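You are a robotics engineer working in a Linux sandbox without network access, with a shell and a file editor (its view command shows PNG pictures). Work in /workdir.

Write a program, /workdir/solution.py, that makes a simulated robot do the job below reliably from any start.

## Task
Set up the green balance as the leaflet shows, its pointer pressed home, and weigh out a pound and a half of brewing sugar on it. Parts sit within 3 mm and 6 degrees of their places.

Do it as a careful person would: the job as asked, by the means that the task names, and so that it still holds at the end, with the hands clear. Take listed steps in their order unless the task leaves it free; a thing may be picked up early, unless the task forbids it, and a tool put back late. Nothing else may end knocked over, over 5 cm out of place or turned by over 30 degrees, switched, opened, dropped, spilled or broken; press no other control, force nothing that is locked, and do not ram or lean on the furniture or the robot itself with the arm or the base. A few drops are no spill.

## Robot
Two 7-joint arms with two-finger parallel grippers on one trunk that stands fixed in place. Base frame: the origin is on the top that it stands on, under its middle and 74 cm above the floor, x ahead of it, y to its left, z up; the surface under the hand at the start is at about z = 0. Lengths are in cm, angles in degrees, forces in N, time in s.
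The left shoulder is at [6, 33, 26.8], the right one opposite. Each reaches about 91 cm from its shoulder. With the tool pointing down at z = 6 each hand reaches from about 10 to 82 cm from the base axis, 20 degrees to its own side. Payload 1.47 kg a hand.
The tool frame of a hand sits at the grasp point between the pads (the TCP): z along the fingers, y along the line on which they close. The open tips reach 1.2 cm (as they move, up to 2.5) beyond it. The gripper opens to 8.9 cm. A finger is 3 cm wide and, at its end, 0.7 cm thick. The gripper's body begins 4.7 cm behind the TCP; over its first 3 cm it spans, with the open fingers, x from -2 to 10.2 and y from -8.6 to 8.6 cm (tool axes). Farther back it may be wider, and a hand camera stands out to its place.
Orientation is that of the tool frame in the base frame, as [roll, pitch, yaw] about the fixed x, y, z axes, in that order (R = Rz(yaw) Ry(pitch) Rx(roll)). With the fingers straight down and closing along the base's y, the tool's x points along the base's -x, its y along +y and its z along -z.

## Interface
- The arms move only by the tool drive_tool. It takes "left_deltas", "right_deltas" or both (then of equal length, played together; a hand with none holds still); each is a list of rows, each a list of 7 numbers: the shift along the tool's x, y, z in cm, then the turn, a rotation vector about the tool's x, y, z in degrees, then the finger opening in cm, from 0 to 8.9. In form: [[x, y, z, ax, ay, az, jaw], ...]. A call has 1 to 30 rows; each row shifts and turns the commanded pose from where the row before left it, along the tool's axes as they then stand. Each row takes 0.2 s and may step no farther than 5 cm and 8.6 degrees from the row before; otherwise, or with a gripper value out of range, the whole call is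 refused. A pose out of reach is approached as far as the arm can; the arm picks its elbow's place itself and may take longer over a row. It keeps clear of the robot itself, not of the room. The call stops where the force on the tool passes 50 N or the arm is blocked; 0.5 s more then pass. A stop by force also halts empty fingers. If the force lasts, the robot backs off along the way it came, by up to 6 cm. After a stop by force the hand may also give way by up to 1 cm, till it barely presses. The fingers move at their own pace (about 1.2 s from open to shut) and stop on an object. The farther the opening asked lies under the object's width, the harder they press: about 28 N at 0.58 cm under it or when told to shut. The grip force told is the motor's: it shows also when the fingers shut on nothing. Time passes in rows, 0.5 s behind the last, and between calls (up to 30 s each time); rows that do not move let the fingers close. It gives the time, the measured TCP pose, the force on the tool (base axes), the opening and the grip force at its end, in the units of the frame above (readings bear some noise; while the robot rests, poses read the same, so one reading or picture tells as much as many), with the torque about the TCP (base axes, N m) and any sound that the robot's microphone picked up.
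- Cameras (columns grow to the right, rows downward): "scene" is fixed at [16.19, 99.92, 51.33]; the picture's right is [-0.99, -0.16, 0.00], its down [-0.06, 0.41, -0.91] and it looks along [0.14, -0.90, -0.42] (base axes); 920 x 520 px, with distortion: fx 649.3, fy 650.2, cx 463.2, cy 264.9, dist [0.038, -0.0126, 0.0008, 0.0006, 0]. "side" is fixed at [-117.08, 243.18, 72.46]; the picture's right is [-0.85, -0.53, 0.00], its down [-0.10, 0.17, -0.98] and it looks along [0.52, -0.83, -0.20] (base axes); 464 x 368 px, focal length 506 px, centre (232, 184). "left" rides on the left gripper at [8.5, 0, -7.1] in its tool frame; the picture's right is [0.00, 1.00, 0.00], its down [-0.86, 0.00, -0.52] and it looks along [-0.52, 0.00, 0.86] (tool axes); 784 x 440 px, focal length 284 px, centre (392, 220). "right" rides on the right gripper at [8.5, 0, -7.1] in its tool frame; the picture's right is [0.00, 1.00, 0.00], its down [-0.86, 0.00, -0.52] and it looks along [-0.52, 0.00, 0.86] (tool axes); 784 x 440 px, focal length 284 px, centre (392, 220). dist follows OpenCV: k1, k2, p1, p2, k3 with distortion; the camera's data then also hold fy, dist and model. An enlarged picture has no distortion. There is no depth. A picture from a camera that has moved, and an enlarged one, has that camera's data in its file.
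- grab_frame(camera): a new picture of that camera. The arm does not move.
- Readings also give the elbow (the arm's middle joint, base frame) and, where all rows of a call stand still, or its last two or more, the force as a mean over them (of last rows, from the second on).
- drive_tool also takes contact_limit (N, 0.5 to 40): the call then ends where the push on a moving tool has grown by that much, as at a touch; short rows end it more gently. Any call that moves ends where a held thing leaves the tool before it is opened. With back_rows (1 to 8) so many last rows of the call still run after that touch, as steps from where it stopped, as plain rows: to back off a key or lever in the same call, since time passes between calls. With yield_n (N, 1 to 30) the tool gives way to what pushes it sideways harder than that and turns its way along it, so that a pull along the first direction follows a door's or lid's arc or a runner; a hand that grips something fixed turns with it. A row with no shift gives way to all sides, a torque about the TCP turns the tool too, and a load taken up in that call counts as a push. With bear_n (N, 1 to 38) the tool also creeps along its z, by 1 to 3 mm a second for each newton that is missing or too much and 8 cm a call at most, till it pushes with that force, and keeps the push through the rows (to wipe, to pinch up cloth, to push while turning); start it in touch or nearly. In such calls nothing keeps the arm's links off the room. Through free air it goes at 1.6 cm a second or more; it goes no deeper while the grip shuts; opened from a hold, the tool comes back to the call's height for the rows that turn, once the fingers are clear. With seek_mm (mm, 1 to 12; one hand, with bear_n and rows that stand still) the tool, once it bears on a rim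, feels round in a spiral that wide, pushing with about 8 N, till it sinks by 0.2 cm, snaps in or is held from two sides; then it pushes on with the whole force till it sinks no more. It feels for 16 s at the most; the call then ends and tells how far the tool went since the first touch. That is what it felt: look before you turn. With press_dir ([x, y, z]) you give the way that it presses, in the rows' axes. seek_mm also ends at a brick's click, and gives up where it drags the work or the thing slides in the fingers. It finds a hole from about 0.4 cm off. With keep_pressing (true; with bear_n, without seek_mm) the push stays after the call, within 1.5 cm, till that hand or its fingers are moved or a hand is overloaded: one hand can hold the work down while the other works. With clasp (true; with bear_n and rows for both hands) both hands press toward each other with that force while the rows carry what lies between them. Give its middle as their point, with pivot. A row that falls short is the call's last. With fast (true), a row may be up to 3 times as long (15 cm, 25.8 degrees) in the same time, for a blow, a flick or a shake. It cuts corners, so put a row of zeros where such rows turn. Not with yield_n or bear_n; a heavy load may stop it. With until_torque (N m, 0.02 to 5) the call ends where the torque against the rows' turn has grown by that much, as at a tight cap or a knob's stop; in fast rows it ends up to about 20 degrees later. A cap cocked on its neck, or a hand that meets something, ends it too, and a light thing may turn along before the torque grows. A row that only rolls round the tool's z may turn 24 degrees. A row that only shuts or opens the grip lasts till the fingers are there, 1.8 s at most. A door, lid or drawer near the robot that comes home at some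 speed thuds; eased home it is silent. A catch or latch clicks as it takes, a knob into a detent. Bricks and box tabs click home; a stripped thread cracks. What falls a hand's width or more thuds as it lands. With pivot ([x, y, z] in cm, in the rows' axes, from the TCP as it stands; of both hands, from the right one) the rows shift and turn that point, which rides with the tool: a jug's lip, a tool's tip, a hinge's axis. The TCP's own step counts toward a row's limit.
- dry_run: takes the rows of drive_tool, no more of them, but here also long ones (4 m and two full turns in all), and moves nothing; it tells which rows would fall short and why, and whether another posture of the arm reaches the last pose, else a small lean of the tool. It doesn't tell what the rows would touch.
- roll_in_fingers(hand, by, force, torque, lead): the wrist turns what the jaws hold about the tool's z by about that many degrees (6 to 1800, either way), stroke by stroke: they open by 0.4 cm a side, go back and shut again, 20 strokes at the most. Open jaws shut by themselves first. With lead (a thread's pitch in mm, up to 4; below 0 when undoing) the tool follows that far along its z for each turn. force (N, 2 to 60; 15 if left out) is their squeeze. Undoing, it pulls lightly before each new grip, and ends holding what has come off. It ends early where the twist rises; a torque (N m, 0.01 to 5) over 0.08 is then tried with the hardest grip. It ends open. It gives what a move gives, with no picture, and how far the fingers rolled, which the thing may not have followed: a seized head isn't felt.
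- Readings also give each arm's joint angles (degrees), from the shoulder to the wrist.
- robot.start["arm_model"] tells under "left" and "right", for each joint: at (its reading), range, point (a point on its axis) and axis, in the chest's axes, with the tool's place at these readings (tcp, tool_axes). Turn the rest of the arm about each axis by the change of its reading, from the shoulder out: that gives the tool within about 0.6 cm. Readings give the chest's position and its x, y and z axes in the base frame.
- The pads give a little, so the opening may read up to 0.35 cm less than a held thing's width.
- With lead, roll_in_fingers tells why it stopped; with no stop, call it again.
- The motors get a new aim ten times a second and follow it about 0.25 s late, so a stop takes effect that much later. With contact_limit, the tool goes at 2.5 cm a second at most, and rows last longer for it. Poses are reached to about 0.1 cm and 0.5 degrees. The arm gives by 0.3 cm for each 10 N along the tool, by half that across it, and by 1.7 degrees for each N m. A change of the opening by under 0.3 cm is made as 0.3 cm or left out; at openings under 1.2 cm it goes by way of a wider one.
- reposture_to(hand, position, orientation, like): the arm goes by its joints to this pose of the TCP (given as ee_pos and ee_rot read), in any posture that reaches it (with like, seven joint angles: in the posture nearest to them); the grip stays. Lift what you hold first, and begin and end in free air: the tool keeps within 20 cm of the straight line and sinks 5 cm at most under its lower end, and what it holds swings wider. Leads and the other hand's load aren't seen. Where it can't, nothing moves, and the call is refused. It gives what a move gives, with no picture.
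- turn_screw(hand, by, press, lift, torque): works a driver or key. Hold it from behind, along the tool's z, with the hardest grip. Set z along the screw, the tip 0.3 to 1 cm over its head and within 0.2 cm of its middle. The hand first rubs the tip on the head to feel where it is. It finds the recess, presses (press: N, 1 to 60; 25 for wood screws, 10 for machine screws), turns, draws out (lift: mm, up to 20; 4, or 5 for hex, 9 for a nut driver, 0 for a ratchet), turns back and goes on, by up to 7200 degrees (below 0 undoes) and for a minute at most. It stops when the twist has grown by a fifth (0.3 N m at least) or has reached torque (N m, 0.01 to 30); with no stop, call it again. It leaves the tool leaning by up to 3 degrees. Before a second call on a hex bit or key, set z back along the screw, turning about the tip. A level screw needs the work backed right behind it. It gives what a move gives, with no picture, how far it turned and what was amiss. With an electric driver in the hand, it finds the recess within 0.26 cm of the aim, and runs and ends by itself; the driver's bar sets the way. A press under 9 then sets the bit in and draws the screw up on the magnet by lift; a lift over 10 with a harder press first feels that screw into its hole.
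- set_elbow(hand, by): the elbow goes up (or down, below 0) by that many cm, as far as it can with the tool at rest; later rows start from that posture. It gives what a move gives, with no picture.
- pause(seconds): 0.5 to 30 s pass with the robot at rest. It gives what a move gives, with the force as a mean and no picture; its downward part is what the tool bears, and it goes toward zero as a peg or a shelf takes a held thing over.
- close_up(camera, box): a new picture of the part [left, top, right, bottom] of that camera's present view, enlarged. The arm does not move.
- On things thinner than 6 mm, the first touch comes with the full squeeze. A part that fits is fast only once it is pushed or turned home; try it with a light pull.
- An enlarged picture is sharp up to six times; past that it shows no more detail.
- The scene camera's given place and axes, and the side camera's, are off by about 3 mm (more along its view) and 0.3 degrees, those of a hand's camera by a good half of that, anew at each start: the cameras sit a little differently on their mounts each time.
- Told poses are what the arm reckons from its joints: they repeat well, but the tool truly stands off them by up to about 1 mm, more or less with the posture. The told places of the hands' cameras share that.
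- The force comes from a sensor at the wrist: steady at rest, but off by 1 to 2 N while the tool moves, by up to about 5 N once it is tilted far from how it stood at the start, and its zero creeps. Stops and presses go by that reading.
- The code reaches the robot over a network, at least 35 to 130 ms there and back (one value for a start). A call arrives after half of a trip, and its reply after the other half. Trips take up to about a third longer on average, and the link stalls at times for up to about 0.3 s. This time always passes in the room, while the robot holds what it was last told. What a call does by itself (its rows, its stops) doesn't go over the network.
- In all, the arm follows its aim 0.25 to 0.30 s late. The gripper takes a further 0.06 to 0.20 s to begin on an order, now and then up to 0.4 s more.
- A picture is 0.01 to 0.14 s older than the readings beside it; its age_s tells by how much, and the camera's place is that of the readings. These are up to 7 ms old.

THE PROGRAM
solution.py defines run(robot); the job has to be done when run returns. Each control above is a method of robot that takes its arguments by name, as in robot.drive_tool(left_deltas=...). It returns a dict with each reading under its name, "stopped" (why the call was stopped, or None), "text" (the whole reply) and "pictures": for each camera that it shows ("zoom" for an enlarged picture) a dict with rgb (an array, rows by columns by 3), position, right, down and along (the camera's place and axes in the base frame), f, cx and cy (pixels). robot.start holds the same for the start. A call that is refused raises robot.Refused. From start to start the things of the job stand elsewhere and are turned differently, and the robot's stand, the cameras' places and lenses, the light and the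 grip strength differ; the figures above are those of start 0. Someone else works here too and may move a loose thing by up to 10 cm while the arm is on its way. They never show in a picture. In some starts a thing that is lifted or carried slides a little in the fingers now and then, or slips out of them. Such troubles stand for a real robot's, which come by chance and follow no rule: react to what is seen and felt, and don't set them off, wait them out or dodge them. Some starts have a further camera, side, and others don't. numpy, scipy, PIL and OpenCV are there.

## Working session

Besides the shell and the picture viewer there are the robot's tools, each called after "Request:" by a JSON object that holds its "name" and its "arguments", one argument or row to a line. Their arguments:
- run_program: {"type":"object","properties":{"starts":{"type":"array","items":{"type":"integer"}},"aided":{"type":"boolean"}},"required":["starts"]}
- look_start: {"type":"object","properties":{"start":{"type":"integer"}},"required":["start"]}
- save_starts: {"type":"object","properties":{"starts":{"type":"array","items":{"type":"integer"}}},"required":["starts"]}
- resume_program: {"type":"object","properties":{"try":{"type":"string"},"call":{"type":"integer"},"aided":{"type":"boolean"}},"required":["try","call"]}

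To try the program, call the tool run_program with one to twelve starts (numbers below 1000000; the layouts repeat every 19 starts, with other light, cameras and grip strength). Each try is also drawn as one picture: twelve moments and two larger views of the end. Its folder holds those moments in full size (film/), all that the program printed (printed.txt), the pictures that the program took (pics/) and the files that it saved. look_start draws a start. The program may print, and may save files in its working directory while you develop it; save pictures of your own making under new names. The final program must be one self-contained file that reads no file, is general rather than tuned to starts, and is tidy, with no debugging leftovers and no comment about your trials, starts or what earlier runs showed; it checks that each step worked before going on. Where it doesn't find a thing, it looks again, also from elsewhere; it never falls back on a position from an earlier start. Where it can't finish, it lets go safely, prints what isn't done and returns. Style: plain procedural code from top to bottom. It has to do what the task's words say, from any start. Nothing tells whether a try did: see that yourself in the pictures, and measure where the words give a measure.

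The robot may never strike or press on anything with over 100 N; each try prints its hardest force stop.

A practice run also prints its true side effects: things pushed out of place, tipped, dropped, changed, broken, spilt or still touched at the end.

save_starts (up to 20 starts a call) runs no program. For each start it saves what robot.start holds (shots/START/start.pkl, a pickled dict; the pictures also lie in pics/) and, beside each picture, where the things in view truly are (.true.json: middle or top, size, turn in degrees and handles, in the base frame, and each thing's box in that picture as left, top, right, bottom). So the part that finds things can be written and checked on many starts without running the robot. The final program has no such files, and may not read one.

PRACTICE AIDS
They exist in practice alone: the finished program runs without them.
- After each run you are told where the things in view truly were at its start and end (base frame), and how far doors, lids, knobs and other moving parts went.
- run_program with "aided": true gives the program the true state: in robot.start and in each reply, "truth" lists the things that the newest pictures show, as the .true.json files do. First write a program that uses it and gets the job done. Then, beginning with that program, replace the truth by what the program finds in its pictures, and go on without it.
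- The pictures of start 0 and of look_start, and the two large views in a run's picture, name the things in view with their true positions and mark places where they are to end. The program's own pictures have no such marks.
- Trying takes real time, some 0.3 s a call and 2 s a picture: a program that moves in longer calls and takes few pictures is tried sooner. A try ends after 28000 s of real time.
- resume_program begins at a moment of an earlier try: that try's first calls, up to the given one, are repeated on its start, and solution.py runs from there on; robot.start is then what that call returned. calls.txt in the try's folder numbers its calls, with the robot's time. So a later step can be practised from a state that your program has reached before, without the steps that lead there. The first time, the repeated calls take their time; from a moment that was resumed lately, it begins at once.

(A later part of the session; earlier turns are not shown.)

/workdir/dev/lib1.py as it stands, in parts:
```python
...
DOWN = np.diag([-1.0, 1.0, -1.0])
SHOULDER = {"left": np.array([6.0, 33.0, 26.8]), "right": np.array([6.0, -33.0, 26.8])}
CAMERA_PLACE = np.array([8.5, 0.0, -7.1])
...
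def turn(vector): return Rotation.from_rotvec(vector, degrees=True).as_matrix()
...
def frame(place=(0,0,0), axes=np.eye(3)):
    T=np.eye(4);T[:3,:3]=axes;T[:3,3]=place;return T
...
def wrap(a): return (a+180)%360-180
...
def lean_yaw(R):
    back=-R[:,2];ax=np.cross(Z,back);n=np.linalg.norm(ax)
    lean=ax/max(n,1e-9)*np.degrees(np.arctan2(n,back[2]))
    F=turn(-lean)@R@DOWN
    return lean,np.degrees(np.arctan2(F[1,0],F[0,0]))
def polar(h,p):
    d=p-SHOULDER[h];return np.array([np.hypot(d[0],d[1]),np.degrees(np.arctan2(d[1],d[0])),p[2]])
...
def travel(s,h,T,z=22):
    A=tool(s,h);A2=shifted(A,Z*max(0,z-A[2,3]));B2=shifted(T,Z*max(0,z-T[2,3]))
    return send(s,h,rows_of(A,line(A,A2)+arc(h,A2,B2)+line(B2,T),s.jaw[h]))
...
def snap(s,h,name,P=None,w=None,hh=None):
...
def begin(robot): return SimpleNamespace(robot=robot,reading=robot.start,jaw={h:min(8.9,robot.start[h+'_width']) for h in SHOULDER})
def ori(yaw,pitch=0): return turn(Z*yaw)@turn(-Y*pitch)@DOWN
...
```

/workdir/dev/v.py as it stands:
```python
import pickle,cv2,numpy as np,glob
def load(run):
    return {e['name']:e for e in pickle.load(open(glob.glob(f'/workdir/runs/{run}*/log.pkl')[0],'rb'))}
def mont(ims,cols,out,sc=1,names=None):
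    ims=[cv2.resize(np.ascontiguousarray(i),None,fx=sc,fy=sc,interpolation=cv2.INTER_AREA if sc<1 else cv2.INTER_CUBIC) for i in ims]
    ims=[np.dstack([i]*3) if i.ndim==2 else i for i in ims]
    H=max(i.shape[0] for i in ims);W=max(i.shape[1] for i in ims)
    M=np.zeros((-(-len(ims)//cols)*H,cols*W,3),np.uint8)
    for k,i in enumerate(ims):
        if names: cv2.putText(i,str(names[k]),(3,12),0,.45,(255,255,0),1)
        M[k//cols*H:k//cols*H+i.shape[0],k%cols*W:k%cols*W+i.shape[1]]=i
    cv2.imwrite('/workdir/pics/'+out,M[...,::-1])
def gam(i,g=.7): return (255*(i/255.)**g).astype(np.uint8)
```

```bash
cd /workdir; sed "s/'name': '[^']*', //; s/'size': \[[^]]*\], //; s/stopped in row//; s/: the force on the tool.*//" runs/006_start30/log.txt; for s in 11 49; do echo; grep -v "^{\|^weight\|^grip\|force on" runs/006_start$s/log.txt; done
```

```text
== plate
grip 0.4 26.1 [45.5, 12.5, 3.8]
weight [-0.3, 0.4, -0.1] [-0.05, -0.04, -0.01]
inhand err (array([-0.01, -0.02, -0.05]), -90.0, 0) 0.4
17.1 left [33.31, 5.03, 13.66] [-179.7, 0.0, -90.0] F [-0.4, 0.3, 1.1] w 0.4 25.4  7 (left hand)
{'centre': [33.3, 5.0, 11.3], 'yaw': -90.0, 'tilt': 0, 'foot_top_z': [8.4, 14.2]}
{'centre': [33.3, 5.0, 11.3], 'yaw': -90.0, 'tilt': 0, 'foot_top_z': [8.4, 14.2]}
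== dish
grip 0.56 27.5 [24.1, 30.2, 1.8]
weight [0.0, 0.0, -1.7] [0.0, -0.09, -0.02]
inhand err (array([-0.05,  0.19, -0.05]), 71.0, 1) 0.56
37.4 left [30.46, 19.35, 11.34] [179.9, 0.0, 0.2] F [2.6, -1.1, 1.8] w 0.56 27.6  
{'centre': [30.4, 15.0, 9.1], 'yaw': 71.0, 'tilt': 0, 'foot_top_z': [8.2, 9.9]}
{'centre': [30.4, 15.0, 9.1], 'yaw': 71.0, 'tilt': 0, 'foot_top_z': [8.2, 9.9]}
== one-pound
grip 5.8 28.0 [39.0, 27.5, 2.1]
weight [-0.2, 0.2, -4.3] [-0.02, -0.05, 0.0]
inhand err (array([-0.01,  0.02,  0.02]), -90.0, 0) 5.8
60.0 left [30.6, 15.03, 11.67] [-179.9, 0.1, -150.1] F [-0.2, 0.5, -2.1] w 5.8 28.0  19 (left hand)
{'centre': [30.6, 15.0, 9.8], 'yaw': -90.0, 'tilt': 0, 'foot_top_z': [8.6, 11.1]}
{'centre': [30.6, 15.0, 9.8], 'yaw': -90.0, 'tilt': 0, 'foot_top_z': [8.6, 11.1]}
== half-pound weight
grip 4.6 27.7 [35.3, 43.1, 1.9]
weight [-0.1, 0.4, -2.2] [-0.06, -0.03, 0.0]
inhand err (array([0.04, 0.03, 0.01]), 62.0, 0) 4.6
79.1 left [30.51, 15.05, 13.83] [179.8, -0.2, -120.0] F [-0.1, 0.1, -1.9] w 4.6 27.2  12 (left hand)
{'centre': [30.5, 15.0, 12.1], 'yaw': 62.0, 'tilt': 0, 'foot_top_z': [11.1, 13.1]}
{'centre': [30.5, 15.0, 12.1], 'yaw': 62.0, 'tilt': 0, 'foot_top_z': [11.1, 13.1]}
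== brass pan
grip 7.4 27.9 [30.4, -16.6, 2.4]
weight [-0.4, -0.2, -1.9] [0.0, -0.12, 0.02]
inhand err (array([-0.06, -0.09, -0.02]), -90.0, 0) 7.4
98.4 right [33.96, -5.08, 12.81] [-180.0, 0.5, 179.8] F [0.3, 0.4, -1.9] w 7.4 27.2  10 (right hand)
{'centre': [30.4, -5.1, 11.1], 'yaw': -90.0, 'tilt': 0, 'foot_top_z': [9.6, 12.6]}
{'centre': [30.4, -5.1, 11.1], 'yaw': -90.0, 'tilt': 0, 'foot_top_z': [9.6, 12.6]}
== brewing
grip 5.32 27.3 [27.4, -25.4, 6.8]
weight [-0.2, 0.1, -2.3] [-0.01, -0.02, 0.02]
inhand err (array([-0.  ,  0.01,  0.03]), 180.0, 0) 5.32
117.3 right [36.57, -4.99, 20.54] [-179.7, 0.3, 179.9] F [0.0, -0.2, -1.0] w 5.32 27.9  13 (right hand)
{'centre': [36.5, -5.0, 15.9], 'yaw': 180.0, 'tilt': 0, 'foot_top_z': [10.0, 21.8]}
{'centre': [36.5, -5.0, 15.9], 'yaw': 180.0, 'tilt': 0, 'foot_top_z': [10.0, 21.8]}
== brewing
grip 5.28 16.5 [47.5, -16.5, 6.8]
weight [-0.2, -0.1, -2.4] [0.0, -0.04, 0.01]
inhand err (array([ 0.02,  0.05, -0.03]), -90.0, 0) 5.28
141.8 right [30.55, -4.89, 19.54] [179.9, 0.1, -180.0] F [0.0, 0.1, 2.4] w 5.28 16.3  
{'centre': [30.6, -4.9, 14.9], 'yaw': -90.0, 'tilt': 0, 'foot_top_z': [9.0, 20.8]}
{'centre': [30.6, -4.9, 15.9], 'yaw': -90.0, 'tilt': 0, 'foot_top_z': [10.0, 21.8]}
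== brewing
grip 5.32 17.1 [50.7, -29.4, 6.8]
weight [0.1, 0.0, -2.3] [-0.02, -0.01, 0.01]
inhand err (array([ 0.02, -0.05,  0.08]), 179.0, 0) 5.32
168.9 right [24.51, -4.84, 19.52] [-180.0, 0.6, -179.9] F [-0.2, 0.3, 0.2] w 5.32 16.2  
{'centre': [24.5, -4.8, 14.9], 'yaw': 180.0, 'tilt': 0, 'foot_top_z': [9.0, 20.8]}
{'centre': [24.6, -4.8, 15.2], 'yaw': 180.0, 'tilt': 0, 'foot_top_z': [9.3, 21.1]}

== plate
12.6 left [45.52, 12.39, 10.48] [-179.8, 0.0, -90.1] F [0.1, 0.1, 0.4] w 0.0 22.9 stopped in row 1 (left hand): the held thing left the tool; the comman 
inhand err (array([ 0.01,  0.07, -4.37]), -90.0, 0) 0.0
LOST {'name': 'scale plate', 'centre': [45.5, 12.5, 3.8], 'size': [6.0, 0.4, 5.8], 'yaw': -90.0, 'tilt': 0, 'foot_top_z': [0.9, 6.7]}
== dish
24.2 left [30.21, 24.5, 19.0] [179.7, -0.1, -40.0] F [-0.2, 0.0, 0.2] w 0.0 22.7 stopped in row 12 (left hand): the held thing left the tool; the comma thud
inhand err (array([ -1.01,   2.93, -15.08]), 12.0, 0) 0.0
LOST {'name': 'round weight dish', 'centre': [26.4, 24.0, 1.8], 'size': [9.2, 9.2, 1.7], 'yaw': 12.0, 'tilt': 0, 'foot_top_z': [0.9, 2.6]}
== one-pound
inhand err (array([-0.1 , -0.04,  0.01]), -90.0, 0) 5.8
== half-pound weight
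inhand err (array([0.06, 0.01, 0.04]), 62.0, 0) 4.61
== brass pan
inhand err (array([ 0.01, -0.01, -0.02]), -90.0, 0) 7.41
== brewing
inhand err (array([0.01, 0.03, 0.07]), 180.0, 0) 5.32
95.3 right [36.56, -5.08, 19.79] [-179.9, -0.2, -179.9] F [1.3, 0.5, 2.7] w 5.32 27.8  
== brewing
inhand err (array([ 0.06, -0.02,  0.03]), -90.0, 0) 5.28
118.7 right [30.59, -4.88, 19.39] [179.8, 0.5, 179.9] F [0.0, 0.5, 0.7] w 5.28 16.5  
== brewing
inhand err (array([-0.03, -0.03,  0.03]), 180.0, 0) 5.32
144.2 right [24.38, -5.18, 19.52] [-179.8, 0.1, -180.0] F [-0.2, 0.3, -1.6] w 5.32 16.5  

== plate
inhand err (array([0.05, 0.08, 0.03]), -90.0, 0) 0.38
== dish
inhand err (array([-0.15,  0.14, -0.14]), 71.0, 1) 0.56
35.9 left [30.52, 19.41, 11.29] [179.6, 0.0, 0.0] F [-0.9, -3.2, 1.0] w 0.56 27.5  
== one-pound
inhand err (array([ 0.04, -0.07,  0.08]), -90.0, 1) 5.81
== half-pound weight
inhand err (array([0.02, 0.01, 0.01]), 62.0, 0) 4.58
== brass pan
inhand err (array([ 0.04, -0.03, -0.04]), -90.0, 0) 7.38
== brewing
inhand err (array([-0.01, -0.01,  0.02]), 180.0, 0) 5.32
== brewing
inhand err (array([0.04, 0.02, 0.  ]), -90.0, 0) 5.28
136.2 right [30.49, -5.07, 19.56] [179.8, 0.0, -180.0] F [0.7, -0.5, 2.7] w 5.28 16.4  
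== brewing
inhand err (array([-0.01, -0.03,  0.02]), 180.0, 0) 5.32
162.3 right [24.66, -4.89, 19.67] [-180.0, 0.1, -179.7] F [0.2, -0.1, 0.4] w 5.32 15.8  
```

```bash
cd /workdir
sed 's/^    print(r\[.time.\],h/    if r["stopped"] or extra or kw: print(r["time"],h/; s/,r\[.stopped.\] or ..,extra or ..)/,(r["stopped"] or "")[:70],r.get("heard",""))/' dev/lib1.py > solution.py; cat >> solution.py <<'EOF'
def above(h,eye,pitch=-20,yaw=None):
    sg=1 if h=='left' else -1
    if yaw is None: yaw=sg*max(0,sg*polar(h,np.array(eye))[1]+15)
    R=ori(yaw,pitch);return frame(np.array(eye)-R@CAMERA_PLACE,R)
def arc(h,A,B):
    sg=1 if h=='left' else -1
    pa,pb=polar(h,A[:3,3]),polar(h,B[:3,3]);(la,ya),(lb,yb)=lean_yaw(A[:3,:3]),lean_yaw(B[:3,:3])
    ya=pa[1]+sg*165+wrap(ya-pa[1]-sg*165);yb=pb[1]+sg*165+wrap(yb-pb[1]-sg*165)
    n=max(1,int(np.ceil(max(np.linalg.norm(B[:3,3]-A[:3,3])/4,(abs(yb-ya)+np.linalg.norm(lb-la))/8))))
    out=[]
    for t in np.arange(1,n+1)/n:
        r,az,z=pa+(pb-pa)*t
        out.append(frame([SHOULDER[h][0]+r*np.cos(np.radians(az)),SHOULDER[h][1]+r*np.sin(np.radians(az)),z],turn(la+(lb-la)*t)@turn(Z*(ya+(yb-ya)*t))@DOWN))
    return out
def run(robot):
    s=begin(robot);L,R='left','right'
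    B=np.array([t for t in robot.start['truth'] if t['name']=='balance beam'][0]['centre'])*[1,1,0]
    for h,sg in((L,1),(R,-1)): travel(s,h,above(h,[36,26*sg,48]))
    for h,sg in((L,1),(R,-1)): snap(s,h,h+'_first')
    for h,sg in((L,1),(R,-1)):
        for k,(yaw,z) in enumerate([(0,42),(0,28),(180,28),(180,42)]):
            travel(s,h,above(h,B+[-4*np.cos(np.radians(yaw)),0,z],-10,yaw*sg));snap(s,h,f'{h}_cal{k}',B+[0,0,3],283.6*34/(z-5))
        for k,y in enumerate((6,21,36)):
            travel(s,h,above(h,B+[(11,4,9)[k],y*sg,48]));snap(s,h,f'{h}_sur{k}')
EOF
```

```text
(no output)
```

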